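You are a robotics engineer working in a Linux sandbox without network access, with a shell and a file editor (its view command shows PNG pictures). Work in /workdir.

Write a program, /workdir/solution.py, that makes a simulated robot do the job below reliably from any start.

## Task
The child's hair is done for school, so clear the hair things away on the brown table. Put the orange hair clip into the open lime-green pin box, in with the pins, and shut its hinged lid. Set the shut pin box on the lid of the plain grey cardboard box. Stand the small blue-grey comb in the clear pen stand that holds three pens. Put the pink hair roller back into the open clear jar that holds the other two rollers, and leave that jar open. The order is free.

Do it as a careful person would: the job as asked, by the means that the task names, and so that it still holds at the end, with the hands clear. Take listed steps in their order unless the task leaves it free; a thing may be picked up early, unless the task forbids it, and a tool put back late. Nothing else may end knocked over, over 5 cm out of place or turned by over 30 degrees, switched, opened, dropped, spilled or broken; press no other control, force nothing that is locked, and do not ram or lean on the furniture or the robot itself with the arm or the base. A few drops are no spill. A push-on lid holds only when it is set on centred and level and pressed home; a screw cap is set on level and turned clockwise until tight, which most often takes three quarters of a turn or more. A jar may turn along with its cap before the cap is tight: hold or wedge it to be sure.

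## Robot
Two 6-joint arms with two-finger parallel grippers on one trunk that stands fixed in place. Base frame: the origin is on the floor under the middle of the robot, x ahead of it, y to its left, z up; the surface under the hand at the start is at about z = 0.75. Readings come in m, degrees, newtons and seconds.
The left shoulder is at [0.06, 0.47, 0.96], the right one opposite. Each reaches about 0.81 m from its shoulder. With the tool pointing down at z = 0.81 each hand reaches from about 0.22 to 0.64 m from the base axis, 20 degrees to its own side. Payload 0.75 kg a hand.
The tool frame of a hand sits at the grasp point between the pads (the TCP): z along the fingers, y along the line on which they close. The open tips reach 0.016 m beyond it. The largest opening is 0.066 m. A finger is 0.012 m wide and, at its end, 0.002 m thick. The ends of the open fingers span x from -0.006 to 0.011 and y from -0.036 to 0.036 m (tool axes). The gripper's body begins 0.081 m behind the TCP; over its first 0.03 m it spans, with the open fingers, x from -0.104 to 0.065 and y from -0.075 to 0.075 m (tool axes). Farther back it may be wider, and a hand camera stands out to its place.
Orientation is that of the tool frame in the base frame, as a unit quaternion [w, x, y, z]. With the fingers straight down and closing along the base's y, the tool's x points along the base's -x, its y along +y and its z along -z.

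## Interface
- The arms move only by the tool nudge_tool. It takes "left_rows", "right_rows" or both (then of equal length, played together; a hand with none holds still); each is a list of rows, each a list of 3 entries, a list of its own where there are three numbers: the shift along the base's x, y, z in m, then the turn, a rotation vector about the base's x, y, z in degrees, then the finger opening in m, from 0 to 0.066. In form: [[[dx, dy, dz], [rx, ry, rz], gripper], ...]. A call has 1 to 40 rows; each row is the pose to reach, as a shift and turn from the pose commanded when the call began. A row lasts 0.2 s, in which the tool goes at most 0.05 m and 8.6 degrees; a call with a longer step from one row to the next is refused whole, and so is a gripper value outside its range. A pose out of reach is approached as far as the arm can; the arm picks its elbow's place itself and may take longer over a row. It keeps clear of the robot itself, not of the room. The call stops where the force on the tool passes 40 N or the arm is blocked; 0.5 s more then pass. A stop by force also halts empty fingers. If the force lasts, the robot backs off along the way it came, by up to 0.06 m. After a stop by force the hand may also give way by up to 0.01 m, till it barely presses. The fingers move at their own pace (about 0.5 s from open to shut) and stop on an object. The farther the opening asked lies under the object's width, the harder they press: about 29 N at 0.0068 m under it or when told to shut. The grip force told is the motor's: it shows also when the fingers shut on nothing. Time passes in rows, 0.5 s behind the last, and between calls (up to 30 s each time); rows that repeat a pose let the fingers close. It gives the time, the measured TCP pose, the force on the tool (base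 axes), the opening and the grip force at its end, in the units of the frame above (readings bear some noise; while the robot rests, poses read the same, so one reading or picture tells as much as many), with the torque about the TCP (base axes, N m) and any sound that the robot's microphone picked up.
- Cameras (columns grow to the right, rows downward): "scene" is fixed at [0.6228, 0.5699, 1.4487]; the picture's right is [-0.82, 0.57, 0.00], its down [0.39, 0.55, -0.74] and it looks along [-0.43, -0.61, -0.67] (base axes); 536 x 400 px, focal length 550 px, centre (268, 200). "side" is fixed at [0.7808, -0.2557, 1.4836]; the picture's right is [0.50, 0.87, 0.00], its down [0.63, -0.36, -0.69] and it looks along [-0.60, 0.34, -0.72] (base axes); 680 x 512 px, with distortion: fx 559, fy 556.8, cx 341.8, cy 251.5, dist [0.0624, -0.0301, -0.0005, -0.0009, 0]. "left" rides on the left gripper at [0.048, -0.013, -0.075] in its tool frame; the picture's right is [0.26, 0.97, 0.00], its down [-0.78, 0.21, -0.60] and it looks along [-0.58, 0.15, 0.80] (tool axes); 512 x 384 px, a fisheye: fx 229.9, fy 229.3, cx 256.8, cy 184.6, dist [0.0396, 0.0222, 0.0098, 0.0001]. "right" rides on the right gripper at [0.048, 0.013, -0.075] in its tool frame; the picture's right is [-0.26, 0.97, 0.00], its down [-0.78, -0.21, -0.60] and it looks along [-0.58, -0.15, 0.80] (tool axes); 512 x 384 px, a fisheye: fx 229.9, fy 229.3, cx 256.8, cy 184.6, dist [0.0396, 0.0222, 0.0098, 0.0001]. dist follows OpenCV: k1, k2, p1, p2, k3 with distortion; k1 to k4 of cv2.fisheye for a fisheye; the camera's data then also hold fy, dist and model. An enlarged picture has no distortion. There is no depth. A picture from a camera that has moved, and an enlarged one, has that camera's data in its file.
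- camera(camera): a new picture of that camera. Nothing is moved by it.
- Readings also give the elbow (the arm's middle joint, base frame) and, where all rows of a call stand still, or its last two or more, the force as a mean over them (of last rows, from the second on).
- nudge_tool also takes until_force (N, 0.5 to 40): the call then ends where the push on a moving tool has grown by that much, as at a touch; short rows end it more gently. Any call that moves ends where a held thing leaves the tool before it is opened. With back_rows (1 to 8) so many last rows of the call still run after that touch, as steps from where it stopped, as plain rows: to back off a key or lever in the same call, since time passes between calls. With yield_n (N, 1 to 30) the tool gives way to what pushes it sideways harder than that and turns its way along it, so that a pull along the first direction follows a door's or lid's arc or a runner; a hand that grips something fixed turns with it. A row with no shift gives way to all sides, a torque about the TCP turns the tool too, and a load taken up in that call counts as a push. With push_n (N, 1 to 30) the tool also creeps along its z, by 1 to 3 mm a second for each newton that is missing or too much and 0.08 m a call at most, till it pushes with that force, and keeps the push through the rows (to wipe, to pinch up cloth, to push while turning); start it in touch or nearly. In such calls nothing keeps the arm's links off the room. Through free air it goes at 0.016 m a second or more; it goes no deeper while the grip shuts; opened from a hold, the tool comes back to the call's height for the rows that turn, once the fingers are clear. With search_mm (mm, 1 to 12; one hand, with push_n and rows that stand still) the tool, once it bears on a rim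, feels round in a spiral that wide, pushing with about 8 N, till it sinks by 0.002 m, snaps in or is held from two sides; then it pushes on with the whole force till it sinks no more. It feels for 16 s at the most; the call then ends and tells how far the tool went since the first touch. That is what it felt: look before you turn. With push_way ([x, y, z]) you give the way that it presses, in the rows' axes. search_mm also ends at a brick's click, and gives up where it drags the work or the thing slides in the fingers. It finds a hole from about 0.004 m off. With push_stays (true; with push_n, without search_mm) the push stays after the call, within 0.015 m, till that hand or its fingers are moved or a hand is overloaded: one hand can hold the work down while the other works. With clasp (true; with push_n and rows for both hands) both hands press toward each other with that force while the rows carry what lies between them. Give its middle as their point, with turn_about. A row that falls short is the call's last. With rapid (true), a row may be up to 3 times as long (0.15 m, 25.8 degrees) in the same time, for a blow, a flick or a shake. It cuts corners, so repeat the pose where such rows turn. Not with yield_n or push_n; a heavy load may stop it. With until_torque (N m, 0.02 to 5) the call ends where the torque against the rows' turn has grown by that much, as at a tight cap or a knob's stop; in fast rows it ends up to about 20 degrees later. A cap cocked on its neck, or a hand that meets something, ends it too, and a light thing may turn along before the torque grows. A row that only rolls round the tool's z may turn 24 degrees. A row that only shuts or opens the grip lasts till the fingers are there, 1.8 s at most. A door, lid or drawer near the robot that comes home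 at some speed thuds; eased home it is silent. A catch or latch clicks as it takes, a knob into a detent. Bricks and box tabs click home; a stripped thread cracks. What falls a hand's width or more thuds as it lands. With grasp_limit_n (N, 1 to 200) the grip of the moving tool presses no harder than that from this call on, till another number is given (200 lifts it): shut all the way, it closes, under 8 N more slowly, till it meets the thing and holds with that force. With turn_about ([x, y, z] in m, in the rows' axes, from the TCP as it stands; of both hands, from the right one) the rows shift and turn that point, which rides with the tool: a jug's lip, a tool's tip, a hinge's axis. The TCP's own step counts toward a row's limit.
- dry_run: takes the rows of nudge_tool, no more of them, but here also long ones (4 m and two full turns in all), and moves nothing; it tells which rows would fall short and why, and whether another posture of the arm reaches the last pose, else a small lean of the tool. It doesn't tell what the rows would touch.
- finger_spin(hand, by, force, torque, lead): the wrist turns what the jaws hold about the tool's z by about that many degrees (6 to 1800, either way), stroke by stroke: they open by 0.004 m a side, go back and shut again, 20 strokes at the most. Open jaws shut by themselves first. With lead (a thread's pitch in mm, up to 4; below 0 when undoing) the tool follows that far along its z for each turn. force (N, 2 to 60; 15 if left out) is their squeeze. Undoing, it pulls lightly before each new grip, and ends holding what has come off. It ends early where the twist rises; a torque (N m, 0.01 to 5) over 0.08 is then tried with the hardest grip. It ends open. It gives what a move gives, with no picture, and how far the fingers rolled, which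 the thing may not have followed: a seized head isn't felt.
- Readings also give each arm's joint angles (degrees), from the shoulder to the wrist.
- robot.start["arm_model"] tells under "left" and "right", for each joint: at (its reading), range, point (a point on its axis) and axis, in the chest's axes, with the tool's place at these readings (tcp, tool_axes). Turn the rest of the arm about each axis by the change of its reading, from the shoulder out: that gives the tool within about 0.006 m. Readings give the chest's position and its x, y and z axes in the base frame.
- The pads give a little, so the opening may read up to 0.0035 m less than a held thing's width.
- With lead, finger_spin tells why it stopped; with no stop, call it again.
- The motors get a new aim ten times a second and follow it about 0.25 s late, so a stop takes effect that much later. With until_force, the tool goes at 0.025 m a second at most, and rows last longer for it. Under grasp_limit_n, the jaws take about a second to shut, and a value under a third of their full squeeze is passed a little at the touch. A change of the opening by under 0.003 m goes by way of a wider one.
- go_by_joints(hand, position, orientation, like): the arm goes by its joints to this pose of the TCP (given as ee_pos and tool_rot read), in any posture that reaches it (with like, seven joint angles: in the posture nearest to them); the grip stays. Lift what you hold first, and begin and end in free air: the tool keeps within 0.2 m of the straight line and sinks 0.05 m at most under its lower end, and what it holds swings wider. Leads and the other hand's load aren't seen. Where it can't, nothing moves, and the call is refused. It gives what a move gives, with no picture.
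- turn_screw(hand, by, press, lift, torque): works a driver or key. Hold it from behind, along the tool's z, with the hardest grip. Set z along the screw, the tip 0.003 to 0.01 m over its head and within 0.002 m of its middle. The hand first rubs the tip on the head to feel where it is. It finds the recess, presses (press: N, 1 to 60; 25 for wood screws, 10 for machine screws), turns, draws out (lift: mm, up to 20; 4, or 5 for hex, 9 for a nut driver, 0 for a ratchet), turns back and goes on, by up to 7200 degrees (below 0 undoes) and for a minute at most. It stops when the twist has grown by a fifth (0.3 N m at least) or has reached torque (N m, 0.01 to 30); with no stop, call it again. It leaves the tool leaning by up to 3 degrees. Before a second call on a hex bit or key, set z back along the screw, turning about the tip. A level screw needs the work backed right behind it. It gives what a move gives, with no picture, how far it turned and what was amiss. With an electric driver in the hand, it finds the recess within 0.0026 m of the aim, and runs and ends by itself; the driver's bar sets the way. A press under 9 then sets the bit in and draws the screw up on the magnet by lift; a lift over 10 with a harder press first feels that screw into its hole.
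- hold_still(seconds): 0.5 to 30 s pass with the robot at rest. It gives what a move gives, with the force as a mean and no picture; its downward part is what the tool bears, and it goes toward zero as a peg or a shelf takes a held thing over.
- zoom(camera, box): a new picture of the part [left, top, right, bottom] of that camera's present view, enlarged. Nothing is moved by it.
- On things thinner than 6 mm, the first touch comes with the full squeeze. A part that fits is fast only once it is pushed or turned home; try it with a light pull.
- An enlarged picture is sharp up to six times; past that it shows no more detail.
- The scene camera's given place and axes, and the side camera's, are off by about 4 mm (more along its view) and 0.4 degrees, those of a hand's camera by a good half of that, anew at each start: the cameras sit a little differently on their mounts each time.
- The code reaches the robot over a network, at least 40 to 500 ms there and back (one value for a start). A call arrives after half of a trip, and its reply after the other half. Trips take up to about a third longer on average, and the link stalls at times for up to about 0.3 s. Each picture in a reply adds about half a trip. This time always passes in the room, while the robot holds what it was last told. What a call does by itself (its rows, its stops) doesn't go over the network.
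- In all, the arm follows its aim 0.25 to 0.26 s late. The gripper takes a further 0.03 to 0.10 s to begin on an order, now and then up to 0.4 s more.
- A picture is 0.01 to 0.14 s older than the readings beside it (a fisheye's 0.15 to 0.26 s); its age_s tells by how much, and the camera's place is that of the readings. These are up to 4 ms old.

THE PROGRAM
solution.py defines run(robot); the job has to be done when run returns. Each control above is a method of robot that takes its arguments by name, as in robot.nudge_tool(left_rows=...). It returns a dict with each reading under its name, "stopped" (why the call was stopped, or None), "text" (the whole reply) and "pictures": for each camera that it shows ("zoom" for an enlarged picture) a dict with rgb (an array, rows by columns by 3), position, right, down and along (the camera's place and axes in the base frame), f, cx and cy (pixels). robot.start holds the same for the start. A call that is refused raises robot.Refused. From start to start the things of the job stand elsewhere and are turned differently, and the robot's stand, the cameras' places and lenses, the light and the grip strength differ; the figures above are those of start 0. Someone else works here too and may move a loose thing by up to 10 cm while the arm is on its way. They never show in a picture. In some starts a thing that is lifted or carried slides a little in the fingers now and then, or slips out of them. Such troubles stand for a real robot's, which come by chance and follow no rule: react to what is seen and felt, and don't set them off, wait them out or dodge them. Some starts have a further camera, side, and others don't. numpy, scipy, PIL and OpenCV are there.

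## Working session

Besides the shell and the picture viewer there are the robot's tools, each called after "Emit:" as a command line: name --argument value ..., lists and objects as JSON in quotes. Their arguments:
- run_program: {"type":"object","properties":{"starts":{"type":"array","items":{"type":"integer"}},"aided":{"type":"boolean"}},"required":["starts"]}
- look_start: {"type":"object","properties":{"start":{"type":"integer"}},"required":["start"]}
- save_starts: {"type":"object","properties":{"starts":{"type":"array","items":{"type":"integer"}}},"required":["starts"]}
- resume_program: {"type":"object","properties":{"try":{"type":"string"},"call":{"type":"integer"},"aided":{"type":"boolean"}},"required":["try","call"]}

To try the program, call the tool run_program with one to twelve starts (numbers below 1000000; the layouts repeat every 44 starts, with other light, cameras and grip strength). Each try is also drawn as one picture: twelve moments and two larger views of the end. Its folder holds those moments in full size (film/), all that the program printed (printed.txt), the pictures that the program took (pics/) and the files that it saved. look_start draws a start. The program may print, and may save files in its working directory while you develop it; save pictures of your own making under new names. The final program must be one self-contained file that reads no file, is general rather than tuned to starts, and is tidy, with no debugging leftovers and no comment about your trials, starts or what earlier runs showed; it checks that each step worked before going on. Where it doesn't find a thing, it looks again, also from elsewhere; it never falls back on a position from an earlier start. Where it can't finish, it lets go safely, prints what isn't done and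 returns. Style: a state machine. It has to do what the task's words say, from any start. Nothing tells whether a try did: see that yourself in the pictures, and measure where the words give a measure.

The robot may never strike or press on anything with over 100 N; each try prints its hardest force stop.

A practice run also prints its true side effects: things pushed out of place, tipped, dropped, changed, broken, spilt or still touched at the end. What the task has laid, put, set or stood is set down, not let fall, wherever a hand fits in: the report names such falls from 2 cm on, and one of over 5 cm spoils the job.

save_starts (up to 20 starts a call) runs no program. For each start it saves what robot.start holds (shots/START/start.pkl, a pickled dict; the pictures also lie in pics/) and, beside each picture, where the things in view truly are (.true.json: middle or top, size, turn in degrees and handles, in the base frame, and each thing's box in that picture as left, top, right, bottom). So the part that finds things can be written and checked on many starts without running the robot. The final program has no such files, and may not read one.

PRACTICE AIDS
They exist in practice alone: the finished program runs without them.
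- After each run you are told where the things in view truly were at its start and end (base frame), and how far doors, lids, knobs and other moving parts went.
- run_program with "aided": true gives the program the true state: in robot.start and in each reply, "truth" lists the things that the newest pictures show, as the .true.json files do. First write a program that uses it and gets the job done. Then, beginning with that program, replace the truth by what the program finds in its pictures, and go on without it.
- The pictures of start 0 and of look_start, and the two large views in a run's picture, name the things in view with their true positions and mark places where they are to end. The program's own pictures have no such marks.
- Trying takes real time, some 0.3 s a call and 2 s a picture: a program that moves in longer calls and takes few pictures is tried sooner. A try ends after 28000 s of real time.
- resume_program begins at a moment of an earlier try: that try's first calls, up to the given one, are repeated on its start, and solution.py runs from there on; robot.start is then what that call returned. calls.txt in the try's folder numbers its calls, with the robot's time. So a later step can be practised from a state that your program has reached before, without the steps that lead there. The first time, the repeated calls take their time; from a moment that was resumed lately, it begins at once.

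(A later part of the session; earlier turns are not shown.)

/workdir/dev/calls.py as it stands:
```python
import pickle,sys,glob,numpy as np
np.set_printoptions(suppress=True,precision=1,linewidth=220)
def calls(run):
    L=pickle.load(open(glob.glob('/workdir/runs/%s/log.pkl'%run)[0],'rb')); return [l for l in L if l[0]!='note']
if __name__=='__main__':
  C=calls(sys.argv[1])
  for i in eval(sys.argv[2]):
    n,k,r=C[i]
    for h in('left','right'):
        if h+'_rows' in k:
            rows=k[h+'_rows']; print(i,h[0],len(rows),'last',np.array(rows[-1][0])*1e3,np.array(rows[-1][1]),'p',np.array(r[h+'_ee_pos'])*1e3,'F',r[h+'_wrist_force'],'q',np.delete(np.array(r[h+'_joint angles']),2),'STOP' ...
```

Emit:
run_program --starts '[37,39,40,41,42,43,15,23]' --aided true

```text
start 37: the program ran to its end; ended at 515 s after 228 calls; force stops 0; side effects: none; picture: runs/035_start37/film.png
truly, at the start (base frame, m): orange hair clip middle [0.595, -0.244, 0.751], turned 124.0 degrees; pin box middle [0.536, -0.12, 0.76], turned -153.0 degrees; pin box lid middle [0.553, -0.155, 0.799], turned to 101.1 degrees (shut 0.0, open 115.0); gift box lid middle [0.601, 0.163, 0.811], turned -45.0 degrees; fine comb middle [0.284, 0.071, 0.751], turned -45.0 degrees; pen stand middle [0.382, 0.212, 0.788], turned -45.0 degrees; hair roller middle [0.378, -0.073, 0.78], turned 20.0 degrees; roller jar middle [0.46, 0.106, 0.794], turned -45.0 degrees; pen middle [0.396, 0.188, 0.811], turned -46.0 degrees; pen middle [0.373, 0.211, 0.812], turned -42.0 degrees; pen middle [0.381, 0.228, 0.808], turned -44.0 degrees; hair roller middle [0.445, 0.11, 0.784], turned -100.0 degrees; hair roller middle [0.471, 0.117, 0.784], turned -100.0 degrees; charging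 plug middle [0.445, 0.296, 0.753], turned -174.0 degrees; hair pin middle [0.529, -0.107, 0.755], turned -158.0 degrees; gift box middle [0.601, 0.163, 0.779], turned -45.0 degrees
truly, at the end (base frame, m): orange hair clip middle [0.606, 0.161, 0.82], turned 148.0 degrees; pin box middle [0.605, 0.162, 0.823], turned -165.0 degrees; pin box lid middle [0.605, 0.162, 0.837], turned to -0.0 degrees (shut 0.0, open 115.0); gift box lid middle [0.602, 0.163, 0.811], turned -45.0 degrees; fine comb middle [0.376, 0.195, 0.804], turned -45.0 degrees; pen stand middle [0.381, 0.212, 0.788], turned -45.0 degrees; hair roller middle [0.463, 0.094, 0.784], turned 34.0 degrees; roller jar middle [0.459, 0.105, 0.794], turned -43.0 degrees; folded notice middle [0.304, 0.436, 0.765], its own corners [[0.27, 0.352, 0.75], [0.295, 0.355, 0.807], [0.279, 0.514, 0.807], [0.253, 0.511, 0.75]], 53% lying open; phone middle [0.419, 0.423, 0.754], turned -174.0 degrees; pen middle [0.381, 0.227, 0.808], turned -45.0 degrees; pen middle [0.373, 0.211, 0.813], turned -41.0 degrees; charging plug middle [0.445, 0.296, 0.753], turned -174.0 degrees; pen middle [0.396, 0.188, 0.812], turned -47.0 degrees
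truly, parts that move: pin box lid turns from 0 (shut) to 115 (open) degrees: 101.1 at the start, 0 to 101.1 on the way, -0 at the end; orange hair clip jaw turns from 0 (shut) to 26 (open) degrees: -0 at the start, -0 to -0 on the way, -0 at the end; radio tuning knob turns from 0 (shut) to 270 (open) degrees: 0 at the start, 0 to 0 on the way, 0 at the end

start 39: the program ran to its end; ended at 549 s after 266 calls; force stops 0; side effects: none; picture: runs/035_start39/film.png
truly, at the start (base frame, m): orange hair clip middle [0.485, -0.165, 0.751], turned -173.0 degrees; pin box middle [0.549, -0.066, 0.76], turned 28.0 degrees; pin box lid middle [0.53, -0.031, 0.799], turned to 101.1 degrees (shut 0.0, open 115.0); gift box lid middle [0.601, 0.092, 0.811], turned -45.0 degrees; fine comb middle [0.284, 0.001, 0.751], turned -45.0 degrees; pen stand middle [0.382, 0.142, 0.788], turned -45.0 degrees; hair roller middle [0.517, -0.143, 0.78], turned 124.0 degrees; roller jar middle [0.46, 0.036, 0.794], turned -45.0 degrees; pen middle [0.373, 0.141, 0.812], turned -42.0 degrees; pen middle [0.396, 0.118, 0.811], turned -46.0 degrees; pen middle [0.381, 0.157, 0.808], turned -44.0 degrees; hair roller middle [0.445, 0.04, 0.784], turned -99.0 degrees; hair roller middle [0.471, 0.046, 0.784], turned -99.0 degrees; charging plug middle [0.444, 0.225, 0.753], turned -174.0 degrees; orange hair clip jaw middle [0.482, -0.166, 0.758], turned to -0.0 degrees (shut 0.0, open 26.0); gift box middle [0.601, 0.092, 0.779], turned -45.0 degrees
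truly, at the end (base frame, m): orange hair clip middle [0.603, 0.092, 0.82], turned 168.0 degrees; pin box middle [0.605, 0.092, 0.823], turned -1.0 degrees; pin box lid middle [0.605, 0.091, 0.837], turned to -0.0 degrees (shut 0.0, open 115.0); gift box lid middle [0.601, 0.092, 0.811], turned -45.0 degrees; fine comb middle [0.375, 0.127, 0.801], turned -44.0 degrees; pen stand middle [0.382, 0.142, 0.788], turned -45.0 degrees; hair roller middle [0.467, 0.021, 0.784], turned 133.0 degrees; roller jar middle [0.463, 0.036, 0.794], turned -44.0 degrees; folded notice middle [0.304, 0.366, 0.765], its own corners [[0.27, 0.282, 0.75], [0.295, 0.284, 0.807], [0.279, 0.443, 0.807], [0.253, 0.441, 0.75]], 53% lying open; phone middle [0.419, 0.352, 0.754], turned -174.0 degrees; pen middle [0.381, 0.157, 0.808], turned -44.0 degrees; charging plug middle [0.444, 0.225, 0.753], turned -174.0 degrees; pen middle [0.373, 0.141, 0.813], turned -41.0 degrees; pen middle [0.396, 0.118, 0.812], turned -45.0 degrees; right wardrobe door middle [-0.001, 0.811, 1.019], turned to 0.0 degrees (shut 0.0, open 88.0)
truly, parts that move: pin box lid turns from 0 (shut) to 115 (open) degrees: 101.1 at the start, 0 to 101.1 on the way, -0 at the end; orange hair clip jaw turns from 0 (shut) to 26 (open) degrees: -0 at the start, -0 to -0 on the way, -0 at the end; right wardrobe door turns from 0 (shut) to 88 (open) degrees: 0 at the start, 0 to 0 on the way, 0 at the end; card wallet flap turns from 0 (shut) to 170 (open) degrees: -0 at the start, -0 to -0 on the way, -0 at the end

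start 40: the program ran to its end; ended at 415 s after 203 calls; force stops 0; side effects: none; picture: runs/035_start40/film.png
truly, at the start (base frame, m): orange hair clip middle [0.233, -0.163, 0.751], turned 56.0 degrees; pin box middle [0.409, -0.003, 0.76], turned -138.0 degrees; pin box lid middle [0.436, -0.033, 0.799], turned to 101.1 degrees (shut 0.0, open 115.0); gift box lid middle [0.54, 0.04, 0.811], turned -90.0 degrees; fine comb middle [0.251, 0.2, 0.751], turned -90.0 degrees; pen stand middle [0.42, 0.23, 0.788], turned -90.0 degrees; hair roller middle [0.211, -0.023, 0.78], turned -59.0 degrees; roller jar middle [0.4, 0.1, 0.794], turned -90.0 degrees; pen middle [0.413, 0.203, 0.811], turned -91.0 degrees; pen middle [0.413, 0.236, 0.812], turned -87.0 degrees; pen middle [0.43, 0.242, 0.808], turned -89.0 degrees; hair roller middle [0.392, 0.113, 0.784], turned -145.0 degrees; hair roller middle [0.416, 0.1, 0.784], turned -145.0 degrees; orange hair clip jaw middle [0.234, -0.161, 0.758], turned to -0.0 degrees (shut 0.0, open 26.0); hair pin middle [0.4, 0.008, 0.755], turned -143.0 degrees; hair pin middle [0.409, -0.003, 0.755], turned -138.0 degrees
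truly, at the end (base frame, m): orange hair clip middle [0.544, 0.044, 0.82], turned 165.0 degrees; pin box middle [0.544, 0.043, 0.823], turned -150.0 degrees; pin box lid middle [0.544, 0.044, 0.837], turned to -0.0 degrees (shut 0.0, open 115.0); gift box lid middle [0.54, 0.04, 0.811], turned -90.0 degrees; fine comb middle [0.405, 0.223, 0.803], turned -89.0 degrees; pen stand middle [0.42, 0.23, 0.788], turned -90.0 degrees; hair roller middle [0.39, 0.089, 0.784], turned -30.0 degrees; roller jar middle [0.399, 0.099, 0.794], turned -92.0 degrees; pen middle [0.414, 0.236, 0.813], turned -86.0 degrees; pen middle [0.43, 0.242, 0.808], turned -89.0 degrees; folded notice middle [0.524, 0.443, 0.765], its own corners [[0.44, 0.408, 0.75], [0.46, 0.392, 0.807], [0.561, 0.516, 0.807], [0.541, 0.533, 0.75]], 53% lying open; hair piece middle [0.51, -0.325, 0.753], its own corners [[0.491, -0.185, 0.753], [0.471, -0.425, 0.753], [0.543, -0.465, 0.753], [0.529, -0.185, 0.753]], 100% lying open; pen middle [0.414, 0.203, 0.812], turned -91.0 degrees; hairbrush middle [0.598, -0.358, 0.77], turned -90.0 degrees; phone middle [0.596, 0.352, 0.754], turned 141.0 degrees; charging plug middle [0.524, 0.245, 0.753], turned 141.0 degrees
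truly, parts that move: pin box lid turns from 0 (shut) to 115 (open) degrees: 101.1 at the start, -0 to 101.1 on the way, -0 at the end; orange hair clip jaw turns from 0 (shut) to 26 (open) degrees: -0 at the start, -0 to -0 on the way, -0 at the end; section clip jaw turns from 0 (shut) to 26 (open) degrees: -0 at the start, -0 to -0 on the way, -0 at the end

start 41: the program ran to its end; ended at 568 s after 278 calls; force stops 0; side effects: none; picture: runs/035_start41/film.png
truly, at the start (base frame, m): orange hair clip middle [0.556, -0.218, 0.751], turned -1.0 degrees; pin box middle [0.453, -0.087, 0.76], turned -116.0 degrees; pin box lid middle [0.489, -0.104, 0.799], turned to 101.1 degrees (shut 0.0, open 115.0); gift box lid middle [0.566, 0.127, 0.811], turned -45.0 degrees; fine comb middle [0.248, 0.036, 0.751], turned -45.0 degrees; pen stand middle [0.346, 0.177, 0.788], turned -45.0 degrees; hair roller middle [0.354, -0.048, 0.78], turned -49.0 degrees; roller jar middle [0.424, 0.071, 0.794], turned -45.0 degrees; pen middle [0.36, 0.153, 0.811], turned -46.0 degrees; pen middle [0.337, 0.176, 0.812], turned -42.0 degrees; pen middle [0.345, 0.192, 0.808], turned -44.0 degrees; hair roller middle [0.409, 0.075, 0.784], turned -100.0 degrees; hair roller middle [0.435, 0.081, 0.784], turned -100.0 degrees; charging plug middle [0.409, 0.261, 0.753], turned -174.0 degrees; hair pin middle [0.44, -0.08, 0.755], turned -121.0 degrees; gift box middle [0.566, 0.127, 0.779], turned -45.0 degrees
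truly, at the end (base frame, m): orange hair clip middle [0.564, 0.125, 0.82], turned 149.0 degrees; pin box middle [0.568, 0.126, 0.823], turned 14.0 degrees; pin box lid middle [0.568, 0.125, 0.837], turned to -0.0 degrees (shut 0.0, open 115.0); gift box lid middle [0.566, 0.127, 0.811], turned -45.0 degrees; fine comb middle [0.344, 0.163, 0.802], turned -48.0 degrees; pen stand middle [0.35, 0.18, 0.788], turned -48.0 degrees; hair roller middle [0.43, 0.054, 0.784], turned -33.0 degrees; roller jar middle [0.427, 0.069, 0.794], turned -44.0 degrees; folded notice middle [0.269, 0.401, 0.765], its own corners [[0.234, 0.317, 0.75], [0.26, 0.32, 0.807], [0.244, 0.479, 0.807], [0.218, 0.476, 0.75]], 53% lying open; phone middle [0.384, 0.388, 0.754], turned -174.0 degrees; pen middle [0.349, 0.195, 0.808], turned -49.0 degrees; charging plug middle [0.409, 0.261, 0.753], turned -174.0 degrees; pen middle [0.342, 0.179, 0.812], turned -42.0 degrees; pen middle [0.363, 0.156, 0.812], turned -48.0 degrees; radio tuning knob middle [0.627, 0.407, 0.777], turned to 0.0 degrees (shut 0.0, open 270.0); trinket box lid middle [0.692, 0.5, 0.904], turned to -0.0 degrees (shut 0.0, open 105.0)
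truly, parts that move: pin box lid turns from 0 (shut) to 115 (open) degrees: 101.1 at the start, 0 to 101.1 on the way, -0 at the end; card wallet flap turns from 0 (shut) to 170 (open) degrees: -0 at the start, -0 to -0 on the way, -0 at the end; orange hair clip jaw turns from 0 (shut) to 26 (open) degrees: -0 at the start, -0 to -0 on the way, -0 at the end; radio tuning knob turns from 0 (shut) to 270 (open) degrees: 0 at the start, 0 to 0 on the way, 0 at the end; trinket box lid turns from 0 (shut) to 105 (open) degrees: -0 at the start, -0 to -0 on the way, -0 at the end; radio volume knob turns from 0 (shut) to 270 (open) degrees: 0 at the start, 0 to 0 on the way, 0 at the end

start 42: the program ran to its end; ended at 380 s after 187 calls; force stops 0; side effects: none; picture: runs/035_start42/film.png
truly, at the start (base frame, m): orange hair clip middle [0.258, -0.165, 0.751], turned 51.0 degrees; pin box middle [0.425, -0.041, 0.76], turned 172.0 degrees; pin box lid middle [0.42, -0.081, 0.799], turned to 101.1 degrees (shut 0.0, open 115.0); gift box lid middle [0.54, 0.04, 0.811], turned -90.0 degrees; fine comb middle [0.251, 0.2, 0.751], turned -90.0 degrees; pen stand middle [0.42, 0.23, 0.788], turned -90.0 degrees; hair roller middle [0.227, -0.06, 0.78], turned -101.0 degrees; roller jar middle [0.4, 0.1, 0.794], turned -90.0 degrees; pen middle [0.413, 0.203, 0.811], turned -91.0 degrees; hair roller middle [0.392, 0.114, 0.784], turned -145.0 degrees; pen middle [0.413, 0.236, 0.812], turned -87.0 degrees; hair roller middle [0.415, 0.1, 0.784], turned -145.0 degrees; pen middle [0.43, 0.242, 0.808], turned -89.0 degrees; orange hair clip jaw middle [0.26, -0.163, 0.758], turned to -0.0 degrees (shut 0.0, open 26.0); hair pin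 middle [0.428, -0.027, 0.755], turned 167.0 degrees; hair pin middle [0.425, -0.041, 0.755], turned 172.0 degrees
truly, at the end (base frame, m): orange hair clip middle [0.542, 0.035, 0.819], turned -178.0 degrees; pin box middle [0.542, 0.04, 0.823], turned -179.0 degrees; pin box lid middle [0.542, 0.041, 0.837], turned to -0.0 degrees (shut 0.0, open 115.0); gift box lid middle [0.54, 0.04, 0.811], turned -90.0 degrees; fine comb middle [0.405, 0.226, 0.801], turned -89.0 degrees; pen stand middle [0.42, 0.23, 0.788], turned -90.0 degrees; hair roller middle [0.391, 0.09, 0.784], turned -71.0 degrees; roller jar middle [0.399, 0.1, 0.794], turned -90.0 degrees; pen middle [0.414, 0.234, 0.812], turned -87.0 degrees; pen middle [0.43, 0.242, 0.808], turned -89.0 degrees; folded notice middle [0.523, 0.444, 0.765], its own corners [[0.44, 0.408, 0.75], [0.46, 0.392, 0.807], [0.561, 0.516, 0.807], [0.541, 0.533, 0.75]], 53% lying open; pen middle [0.413, 0.203, 0.811], turned -91.0 degrees; hair piece middle [0.51, -0.325, 0.753], its own corners [[0.491, -0.185, 0.753], [0.471, -0.425, 0.753], [0.543, -0.465, 0.753], [0.529, -0.185, 0.753]], 100% lying open; hairbrush middle [0.598, -0.358, 0.77], turned -90.0 degrees; charging plug middle [0.524, 0.245, 0.753], turned 141.0 degrees; phone middle [0.596, 0.353, 0.754], turned 141.0 degrees
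truly, parts that move: pin box lid turns from 0 (shut) to 115 (open) degrees: 101.1 at the start, 0 to 101.1 on the way, -0 at the end; orange hair clip jaw turns from 0 (shut) to 26 (open) degrees: -0 at the start, -0 to -0 on the way, -0 at the end; section clip jaw turns from 0 (shut) to 26 (open) degrees: -0 at the start, -0 to -0 on the way, -0 at the end

start 43: the program ran to its end; ended at 617 s after 309 calls; force stops 0; side effects: none; picture: runs/035_start43/film.png
truly, at the start (base frame, m): orange hair clip middle [0.539, -0.093, 0.751], turned -124.0 degrees; pin box middle [0.652, -0.12, 0.76], turned 33.0 degrees; pin box lid middle [0.63, -0.087, 0.799], turned to 101.1 degrees (shut 0.0, open 115.0); gift box lid middle [0.601, 0.092, 0.811], turned -45.0 degrees; fine comb middle [0.284, 0.001, 0.751], turned -45.0 degrees; pen stand middle [0.382, 0.141, 0.788], turned -45.0 degrees; hair roller middle [0.481, -0.064, 0.78], turned -140.0 degrees; roller jar middle [0.46, 0.035, 0.794], turned -45.0 degrees; pen middle [0.373, 0.141, 0.812], turned -42.0 degrees; pen middle [0.396, 0.118, 0.811], turned -46.0 degrees; pen middle [0.381, 0.157, 0.808], turned -44.0 degrees; hair roller middle [0.445, 0.04, 0.784], turned -100.0 degrees; hair roller middle [0.471, 0.046, 0.784], turned -100.0 degrees; orange hair clip jaw middle [0.537, -0.096, 0.758], turned to -0.0 degrees (shut 0.0, open 26.0); charging plug middle [0.445, 0.225, 0.753], turned -174.0 degrees; folded notice middle [0.304, 0.366, 0.765], its own corners [[0.27, 0.282, 0.75], [0.295, 0.284, 0.807], [0.279, 0.443, 0.807], [0.253, 0.441, 0.75]], 53% lying open
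truly, at the end (base frame, m): orange hair clip middle [0.606, 0.092, 0.82], turned -171.0 degrees; pin box middle [0.603, 0.093, 0.823], turned -1.0 degrees; pin box lid middle [0.603, 0.092, 0.837], turned to -0.0 degrees (shut 0.0, open 115.0); gift box lid middle [0.602, 0.092, 0.811], turned -45.0 degrees; fine comb middle [0.374, 0.127, 0.801], turned -43.0 degrees; pen stand middle [0.382, 0.141, 0.788], turned -45.0 degrees; hair roller middle [0.463, 0.024, 0.784], turned -126.0 degrees; roller jar middle [0.46, 0.035, 0.794], turned -45.0 degrees; folded notice middle [0.304, 0.366, 0.765], its own corners [[0.27, 0.282, 0.75], [0.295, 0.284, 0.807], [0.279, 0.443, 0.807], [0.253, 0.441, 0.75]], 53% lying open; phone middle [0.419, 0.352, 0.754], turned -174.0 degrees; pen middle [0.381, 0.157, 0.808], turned -45.0 degrees; charging plug middle [0.445, 0.225, 0.753], turned -174.0 degrees; pen middle [0.373, 0.141, 0.813], turned -42.0 degrees; pen middle [0.396, 0.117, 0.811], turned -46.0 degrees; right wardrobe door middle [-0.001, 0.811, 1.019], turned to 0.0 degrees (shut 0.0, open 88.0)
truly, parts that move: pin box lid turns from 0 (shut) to 115 (open) degrees: 101.1 at the start, -0 to 101.1 on the way, -0 at the end; orange hair clip jaw turns from 0 (shut) to 26 (open) degrees: -0 at the start, -0 to -0 on the way, -0 at the end; right wardrobe door turns from 0 (shut) to 88 (open) degrees: 0 at the start, 0 to 0 on the way, 0 at the end; card wallet flap turns from 0 (shut) to 170 (open) degrees: -0 at the start, -0 to -0 on the way, -0 at the end

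start 15: the program ran to its end; ended at 435 s after 208 calls; force stops 0; side effects: none; picture: runs/035_start15/film.png
truly, at the start (base frame, m): orange hair clip middle [0.451, -0.162, 0.751], turned -97.0 degrees; pin box middle [0.415, -0.081, 0.76], turned 25.0 degrees; pin box lid middle [0.399, -0.045, 0.799], turned to 101.1 degrees (shut 0.0, open 115.0); gift box lid middle [0.54, 0.04, 0.811], turned -90.0 degrees; fine comb middle [0.251, 0.2, 0.751], turned -90.0 degrees; pen stand middle [0.42, 0.23, 0.788], turned -90.0 degrees; hair roller middle [0.312, -0.008, 0.78], turned -148.0 degrees; roller jar middle [0.4, 0.1, 0.794], turned -90.0 degrees; pen middle [0.413, 0.203, 0.811], turned -91.0 degrees; pen middle [0.413, 0.236, 0.812], turned -87.0 degrees; hair pin middle [0.421, -0.095, 0.755], turned 20.0 degrees; hair pin middle [0.415, -0.082, 0.755], turned 25.0 degrees; hair roller middle [0.392, 0.114, 0.784], turned -145.0 degrees; hair pin middle [0.41, -0.069, 0.755], turned 30.0 degrees; pen middle [0.43, 0.242, 0.808], turned -89.0 degrees; orange hair clip jaw middle [0.451, -0.165, 0.758], turned to -0.0 degrees (shut 0.0, open 26.0)
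truly, at the end (base frame, m): orange hair clip middle [0.537, 0.041, 0.82], turned 150.0 degrees; pin box middle [0.539, 0.043, 0.823], turned 16.0 degrees; pin box lid middle [0.54, 0.042, 0.837], turned to -0.0 degrees (shut 0.0, open 115.0); gift box lid middle [0.54, 0.04, 0.811], turned -90.0 degrees; fine comb middle [0.404, 0.225, 0.801], turned -90.0 degrees; pen stand middle [0.42, 0.23, 0.788], turned -90.0 degrees; hair roller middle [0.396, 0.091, 0.784], turned -163.0 degrees; roller jar middle [0.401, 0.1, 0.794], turned -89.0 degrees; pen middle [0.414, 0.236, 0.813], turned -83.0 degrees; pen middle [0.43, 0.242, 0.808], turned -89.0 degrees; folded notice middle [0.523, 0.444, 0.765], its own corners [[0.44, 0.408, 0.75], [0.46, 0.392, 0.807], [0.561, 0.516, 0.807], [0.541, 0.533, 0.75]], 53% lying open; pen middle [0.413, 0.203, 0.811], turned -92.0 degrees; hair piece middle [0.51, -0.325, 0.753], its own corners [[0.491, -0.185, 0.753], [0.471, -0.425, 0.753], [0.543, -0.465, 0.753], [0.529, -0.185, 0.753]], 100% lying open; hairbrush middle [0.598, -0.358, 0.77], turned -90.0 degrees; charging plug middle [0.524, 0.245, 0.753], turned 141.0 degrees; phone middle [0.596, 0.353, 0.754], turned 141.0 degrees
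truly, parts that move: pin box lid turns from 0 (shut) to 115 (open) degrees: 101.1 at the start, 0 to 101.1 on the way, -0 at the end; orange hair clip jaw turns from 0 (shut) to 26 (open) degrees: -0 at the start, -0 to -0 on the way, -0 at the end; section clip jaw turns from 0 (shut) to 26 (open) degrees: -0 at the start, -0 to -0 on the way, -0 at the end

start 23: the program ran to its end; ended at 524 s after 262 calls; force stops 0; side effects: none; picture: runs/035_start23/film.png
truly, at the start (base frame, m): orange hair clip middle [0.3, -0.037, 0.751], turned 49.0 degrees; pin box middle [0.465, -0.047, 0.76], turned -115.0 degrees; pin box lid middle [0.5, -0.064, 0.799], turned to 101.1 degrees (shut 0.0, open 115.0); gift box lid middle [0.59, 0.19, 0.811], turned -90.0 degrees; fine comb middle [0.301, 0.35, 0.751], turned -90.0 degrees; pen stand middle [0.47, 0.38, 0.788], turned -90.0 degrees; hair roller middle [0.329, 0.125, 0.78], turned 103.0 degrees; roller jar middle [0.45, 0.25, 0.794], turned -90.0 degrees; orange hair clip jaw middle [0.302, -0.035, 0.758], turned to -0.0 degrees (shut 0.0, open 26.0); pen middle [0.463, 0.353, 0.811], turned -91.0 degrees; hair roller middle [0.442, 0.264, 0.784], turned -145.0 degrees; hair roller middle [0.465, 0.25, 0.784], turned -145.0 degrees; pen middle [0.463, 0.386, 0.812], turned -87.0 degrees; pen middle [0.48, 0.392, 0.808], turned -89.0 degrees; hair pin middle [0.451, -0.041, 0.755], turned -120.0 degrees; hair pin middle [0.464, -0.047, 0.755], turned -115.0 degrees
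truly, at the end (base frame, m): orange hair clip middle [0.588, 0.186, 0.82], turned 43.0 degrees; pin box middle [0.59, 0.189, 0.823], turned -90.0 degrees; pin box lid middle [0.59, 0.189, 0.837], turned to -0.0 degrees (shut 0.0, open 115.0); gift box lid middle [0.59, 0.19, 0.811], turned -90.0 degrees; fine comb middle [0.455, 0.375, 0.801], turned -89.0 degrees; pen stand middle [0.47, 0.38, 0.788], turned -90.0 degrees; hair roller middle [0.446, 0.236, 0.784], turned 148.0 degrees; roller jar middle [0.45, 0.249, 0.794], turned -89.0 degrees; pen middle [0.464, 0.386, 0.813], turned -86.0 degrees; pen middle [0.463, 0.353, 0.811], turned -90.0 degrees; pen middle [0.48, 0.392, 0.808], turned -89.0 degrees; hair roller middle [0.442, 0.263, 0.784], turned -144.0 degrees; hair roller middle [0.465, 0.249, 0.784], turned -144.0 degrees; charging plug middle [0.574, 0.395, 0.753], turned 141.0 degrees; folded notice middle [0.573, 0.594, 0.765], its own corners [[0.49, 0.558, 0.75], [0.51, 0.542, 0.807], [0.611, 0.666, 0.807], [0.591, 0.683, 0.75]], 53% lying open
truly, parts that move: pin box lid turns from 0 (shut) to 115 (open) degrees: 101.1 at the start, 0 to 101.1 on the way, -0 at the end; orange hair clip jaw turns from 0 (shut) to 26 (open) degrees: -0 at the start, -0 to -0 on the way, -0 at the end; section clip jaw turns from 0 (shut) to 26 (open) degrees: -0 at the start, -0 to -0 on the way, -0 at the end
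```

```bash
cd /workdir/dev; python3 rep.py 35 | cut -c1-200; cp -r ../src ../src_035
```

```text
##### 035_start15
  roller>jar l5.6 | comb>stand l3.3
      follow comb #64 [-84.9 -4.3] -89.2° q0.28
  clip>pin r2.9 | pin box>lid r0.5
      follow pin box #116 [ 2.4 -4.7] 1.1° q0.36 lid 0.4
  pin box>grey r5.3
      Trouble: no way is seen to stand the comb in the pen stand
      follow comb #171 [84.9 4.4] 89.1° q0.39
      grey box (543,44) -0° q0.26 | jar (405,104) 0° q0.47 | stand (424,234) 0° q0.39 | comb (254,203) 0° q0.39
  comb>stand l3.2
      real 488 s, cpu 61 s, calls 209 looks 
##### 035_start23
  roller>jar l5.3 | comb>stand l4.7
      hold #80 SLID 27.9 q 0.33 0.48 0.46 [-0.8 -0.1 3.8] 1.6°
  clip>pin r2.8 | pin box>lid r1.6 | pin box> r8.0 | pin box>grey l4.4
      Trouble: something is in the hand's way
      follow pin box #223 [-3.9 1.4] 0.5° q0.49 lid 0.0
      pin box (437,-18) -89° q0.49 | grey box (596,188) 0° q0.44 | jar (459,245) 0° q0.47 | stand (478,375) -0° q0.47
  pin box>grey l4.4
      real 574 s, cpu 54 s, calls 263 looks 66 74F
##### 035_start37
  roller>jar l5.3 | comb>stand l3.0 | clip>pin r3.2 | pin box>lid r0.4 | pin box> r8.6 | pin box>grey l4.7
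      lowered #218 err [ 2.7 -1.1 -0.5] 0.9°
      real 583 s, cpu 44 s, calls 229 looks 11F 77 202F 209F
##### 035_start39
  roller> r9.3 | roller>jar l6.0 | comb>stand l2.8
      hold #118 SLID 27.8 q 0.32 0.49 0.43 [0.2 0.1 2.2] 3.0°
  clip>pin r4.2 | pin box>lid r6.2 | pin box> r9.5 | pin box>grey l5.1
      real 662 s, cpu 56 s, calls 267 looks 113 240
##### 035_start40
  roller>jar l5.3 | comb>stand l3.3 | clip>pin r4.2 | pin box>lid r0.4 | pin box>grey r6.0
      lowered #193 err [ 2.7 2.7 -0.1] 1.2°
      real 476 s, cpu 42 s, calls 204 looks 74 82F 84 175 177F
##### 035_start41
  roller>jar l5.4 | comb>stand l3.0
      !! stopped 80 stopped in row 17 (left hand): the held thing left the tool; the commanded e75
      ~~ 80 heard thud
      Trouble: the left arm stopped: stopped in row 17 (left hand): the held thing left the tool; the commanded pose is now the measured one
      follow comb #102 [59.5 90.9] -66.1° q0.41
      pin box (450,-88) -115° q0.50 | grey box (562,127) 45° q0.51 | jar (424,68) 0° q0.44 | stand (342,175) 46° q0.41 | comb (304,122) -22° q0.41 | clip (5
  comb>stand l6.4
      hold #122 SLID 27.9 q 0.30 0.46 0.43 [-1.1 -0.1 4.1] 2.9°
      confirm stand False [2.5 3.7] q0.34
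      follow stand #124 [2.9 3. ] -3.8° q0.64
      hold #127 SLID 27.7 q 0.08 0.53 0.34 [-4.9 -0.4 -1.2] 3.9°
  clip>pin r2.4 | pin box>lid r1.1 | pin box> r8.5 | pin box>grey l4.7
      hold #255 SLID 58.7 q 0.33 0.47 0.47 [-1.6 0.2 2.6] -0.8°
      real 688 s, cpu 61 s, calls 279 looks 
##### 035_start42
  roller>jar l5.6 | comb>stand l3.3 | clip>pin r2.9
      >> #109-110 orange hair clip [-5. 4. 0.] yaw 51.0 54.0 tilt 0
  pin box>lid r0.4 | pin box>grey l4.5
      real 425 s, cpu 41 s, calls 188 looks 67 74F 76
##### 035_start43
  roller> r8.5 | roller>jar l5.3 | comb>stand l2.9
      hold #121 SLID 28.1 q 0.38 0.51 0.41 [-0.6 0.2 3.4] 0.6°
  clip>pin r4.9 | pin box>lid r1.2 | pin box> r10.8
      !! stopped 208 stopped in row 6 (right hand): the held thing left the tool; the commanded e55
      Trouble: the right arm stopped: stopped in row 6 (right hand): the held thing left the tool; the commanded pose is now the measured one
      follow pin box #229 [-3.1 -2.7] 0.7° q0.50 lid 0.0
      pin box (656,-119) 33° q0.50 | grey box (607,96) 45° q0.50 | jar (466,39) 0° q0.46 | stand (387,145) 45° q0.43
  pin box> r10.4 | pin box>grey l4.7
      hold #288 SLID 59.1 q 0.21 0.44 0.43 [-1.2 0.4 1.2] -4.3°
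      real 715 s, cpu 66 s, calls 310 looks 11F 247F
```

```bash
cd /workdir/dev; sed -n '/== shut/,/== pick pin/p' ../runs/034_start29/out.txt | cut -c1-170 | head -50; grep -n -B8 -A3 "in the hand's way" ../runs/035_start23/out.txt | cut -c1-170; grep -n -B3 -A8 "follow comb #64" ../runs/035_start15/out.txt | cut -c1-170;  python3 vw.py 035_start15 64 64::raw
```

```text
== shut pin box call 133
  follow pin box #135  [ 1. -1.] -0.1° q0.37 lid 101.9
  lowered #141 err [ 0.9  0.4 -0.4] 0.4°
   >> #142-143 orange hair clip [-2. -3.  0.] yaw -64.0 -65.0 tilt 0
   >> #143-144 pin box [-1. -3.  0.] yaw -27.0 -27.0 tilt 0
   ~~ 145 heard click
== verify pin box call 146
  follow pin box #152  [-2.2 -2.8] 0.3° q0.47 lid 0.9
== choose pin box call 152
  plan lid pin box -> None right 0.2 (433,-88,46) tilt 0 az 0 cam dn
== shut pin box call 152
  follow pin box #154  [-0.3  0.5] 0.2° q0.45 lid 1.2
  lowered #160 err [ 0.   0.3 -0.7] 0.3°
   >> #166-167 orange hair clip [2. 2. 0.] yaw -65.0 -65.0 tilt 0
   >> #166-167 pin box [3. 2. 0.] yaw -27.0 -27.0 tilt 0
== verify pin box call 169
  follow pin box #175  [2.9 1.9] 0.1° q0.46 lid 0.9
== choose pin box call 175
  plan lid pin box -> None right 0.2 (436,-85,46) tilt 0 az 0 cam dn
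== shut pin box call 175
  follow pin box #178  [0.2 0.4] 0.4° q0.45 lid 1.8
  lowered #184 err [-0.3 -0.5 -2.6] 0.3°
   >> #189-190 orange hair clip [3. 2. 0.] yaw -64.0 -64.0 tilt 0
   >> #189-190 pin box [3. 2. 0.] yaw -27.0 -27.0 tilt 0
   >> #190-191 orange hair clip [2. 2. 0.] yaw -64.0 -64.0 tilt 0
   >> #191-192 pin box [2. 3. 0.] yaw -27.0 -26.0 tilt 0
== verify pin box call 193
  follow pin box #199  [3.1 3. ] 0.0° q0.46 lid 1.2
== choose pin box call 199
  plan pin box pin box -> grey box left 4.9 (426,-64,14) tilt 30 az -26 cam up => (578,157,77) tilt 30 az 15 cam up
== pick pin box call 200
90-== choose pin box call 192
91-  plan pin box pin box -> grey box left 4.4 (441,1,13) tilt 20 az -90 cam up => (596,208,76) tilt 20 az -90 cam up
92-== pick pin box call 194
93-  jump #197 [-1.6  2.5  0.5] [ 0.1  0.1 -0.1] m0.77 elbow 68
94-  follow pin box #197  [ 0.5 -0.1] 0.6° q0.48 lid 0.0
95-  follow pin box #201  [ 0.1 -0.2] 0.0° q0.35 lid 0.0
96-   >> #203-204 orange hair clip [-4.  1.  0.] yaw 42.0 42.0 tilt 0
97-   >> #203-204 pin box [-3.  2.  0.] yaw -90.0 -90.0 tilt 0
98:Trouble: something is in the hand's way
99-== recover pin box call 204
100-== survey pin box call 205
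101-  follow pin box #223  [-3.9  1.4] 0.5° q0.49 lid 0.0
23-== choose roller call 61
24-  plan comb comb -> stand left 3.3 (292,203,1) tilt 10 az -180 cam dn => (410,225,107) tilt 70 az -0 cam up
25-== pick comb call 61
26:  follow comb #64  [-84.9  -4.3] -89.2° q0.28 
27-== choose comb call 64
28-  plan clip clip -> pin box right 2.9 (455,-160,2) tilt 10 az -98 cam up => (418,-78,14) tilt 10 az 159 cam up
29-== pick clip call 66
30-  follow clip #69  [-0.7 -0.8] 0.1° q0.51 
31-  follow clip #73  [0.4 0.2] -0.1° q0.56 
32-  touch #77 True z 3.1 F 9.2
33-  lowered #77 err [1.3 0.9 1.2] 0.5°
34-  grip #79 11.2 z 3.1
```

View /workdir/v/a.png

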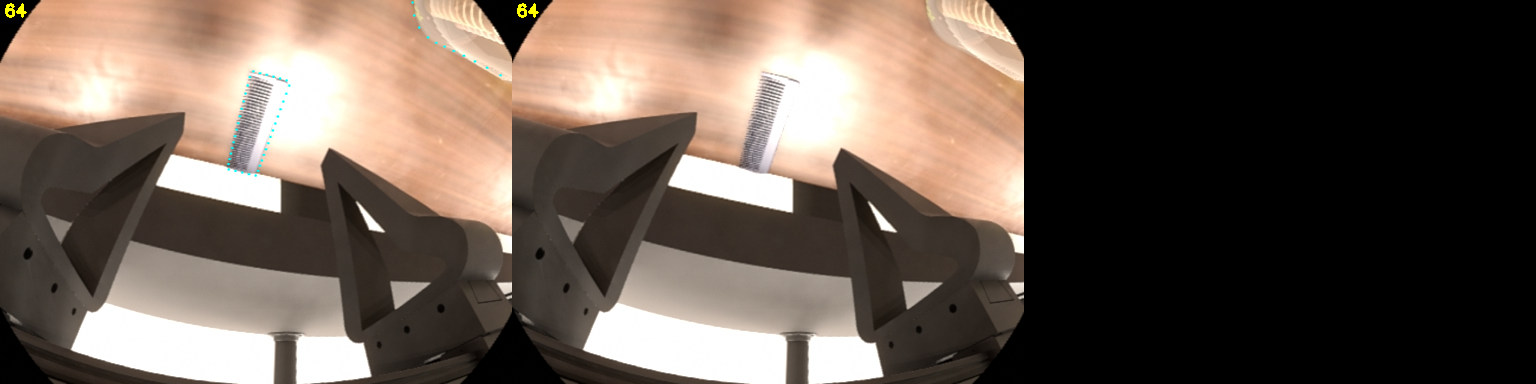

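```bash
cd /workdir/dev; python3 calls.py 035_start23 'range(198,206)'; python3 calls.py 033_start16 'range(197,205)'; cat rel.py | head -30; cat x_trace.py | head -120 | grep -n "lowered" ; python3 vw.py 035_start23 197:0.14:pin\ box 201:0.14:pin\ box
```

```text
198 l 3 last [0. 0. 0.] [0 0 0] p [426.1  30.5 850.9] F [-7.4, 8.8, 3.9] q [ 45.8  41.7  68.6  15.2  57.3 130.5] 
199 l 3 last [  6.2 -20.5 -27.3] [-1.6 -0.3  0.6] p [431.6  12.4 823.3] F [-14.5, 14.4, 3.7] q [ 46.5  46.8  64.9  16.1  54.7 131.1] 
200 l 3 last [ -2.2   1.  -19.7] [ 0.2  0.2 -0.4] p [430.   12.  805.3] F [-8.7, 9.6, 5.3] q [ 46.5  48.4  65.5  17.1  52.8 129.5] 
202 l 3 last [  2.9  -1.5 -16. ] [ 0.  -0.6  0.6] p [435.    9.2 792.1] F [3.9, -2.2, 5.1] q [ 46.5  49.9  65.5  17.   49.9 129.7] 
203 l 2 last [-0.2 -2.7 -6.2] [-0.2  0.2 -0.5] p [435.    7.5 791. ] F [-11.7, 14.1, 11.1] q [ 46.5  50.2  65.2  17.5  49.8 129.3] 
204 l 2 last [ 1.2 -1.3 43.3] [-0.7 -1.  -0.2] p [431.3  10.8 798.9] F [7.1, -7.6, -7.6] q [ 46.6  49.5  64.6  16.6  52.7 130.1] 
205 l 4 last [-1.6  1.2 40.5] [-0. -0. -0.] p [430.3  10.8 837.8] F [0.6, 0.2, -9.2] q [ 46.7  46.1  63.1  15.6  57.7 132. ] 
197 r 3 last [0. 0. 0.] [0 0 0] p [ 343.  -249.8  832.6] F [-7.8, -3.3, 4.6] q [ 15.4  20.7 123.1  56.3  55.7  49.5] 
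198 r 4 last [ -3.4  42.2 -15. ] [ 1.4 -1.7  2.2] p [ 339.2 -209.1  817.1] F [-8.6, -4.5, 6.3] q [ 21.8  24.6 120.9  61.5  52.1  47.3] 
199 r 3 last [  1.7  -0.6 -14.5] [ 0.3  0.1 -0.3] p [ 339.6 -207.4  803.4] F [-9.2, -4.0, 6.6] q [ 21.8  27.3 120.4  63.2  51.7  44.5] 
201 r 4 last [  0.4  -2.4 -19.2] [-0.1  0.  -0.4] p [ 343.6 -207.4  789.6] F [-4.1, -2.8, 14.0] q [ 21.5  29.6 120.3  66.1  50.2  41.6] 
202 r 3 last [ -3.6  -2.2 -13.1] [-0.4  0.2  1. ] p [ 344.7 -206.6  789. ] F [-12.8, -3.3, 32.2] q [ 21.2  30.2 120.2  67.   50.8  40.9] 
203 r 2 last [-3.7 -0.2 28.3] [-0.4 -1.6  1.8] p [ 334.1 -213.1  788.4] F [10.2, 3.1, -9.7] q [ 21.8  29.  121.   62.7  50.6  42.1] 
204 r 4 last [ 4.1  1.9 42.2] [ 0.3 -0.7 -0.1] p [ 337.6 -212.4  828.5] F [2.4, 1.9, -8.6] q [ 21.8  22.3 121.   58.5  53.1  48.9] 
# rel.py RUN name range : thing's centre in the tool frame (by the readings)
from calls import *
from scipy.spatial.transform import Rotation as Ro
C=calls(sys.argv[1]); out=''
for i in eval(sys.argv[3]):
    n,k,r=C[i]; h='left' if 'left_rows' in k else 'right' if 'right_rows' in k else None
    if not h: continue
    w,x,y,z=r[h+'_tool_rot']; R=Ro.from_quat([x,y,z,w]).as_matrix()
    T=[t for t in r.get('truth') or [] if t['name']==sys.argv[2]]
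    if T:
        t=min(T,key=lambda t:np.linalg.norm(np.array(t['centre'])-r[h+'_ee_pos'])); out+=' #%d %s t%d'%(i,((np.array(t['centre'])-r[h+'_ee_pos'])@R*1e3).round().astype(int).tolist(),t.get('tilt',0))
print(sys.argv[1],out)
56:_tr(Job,'lower',lambda s,r,dt,hand,rise,*a:print('  lowered #%d'%s.robot.n,'err',(s.arm.pose.p-hand.p)*1e3,'%.1f°'%(norm(s.arm.pose.step_to(hand)[3:])/RAD)))
```

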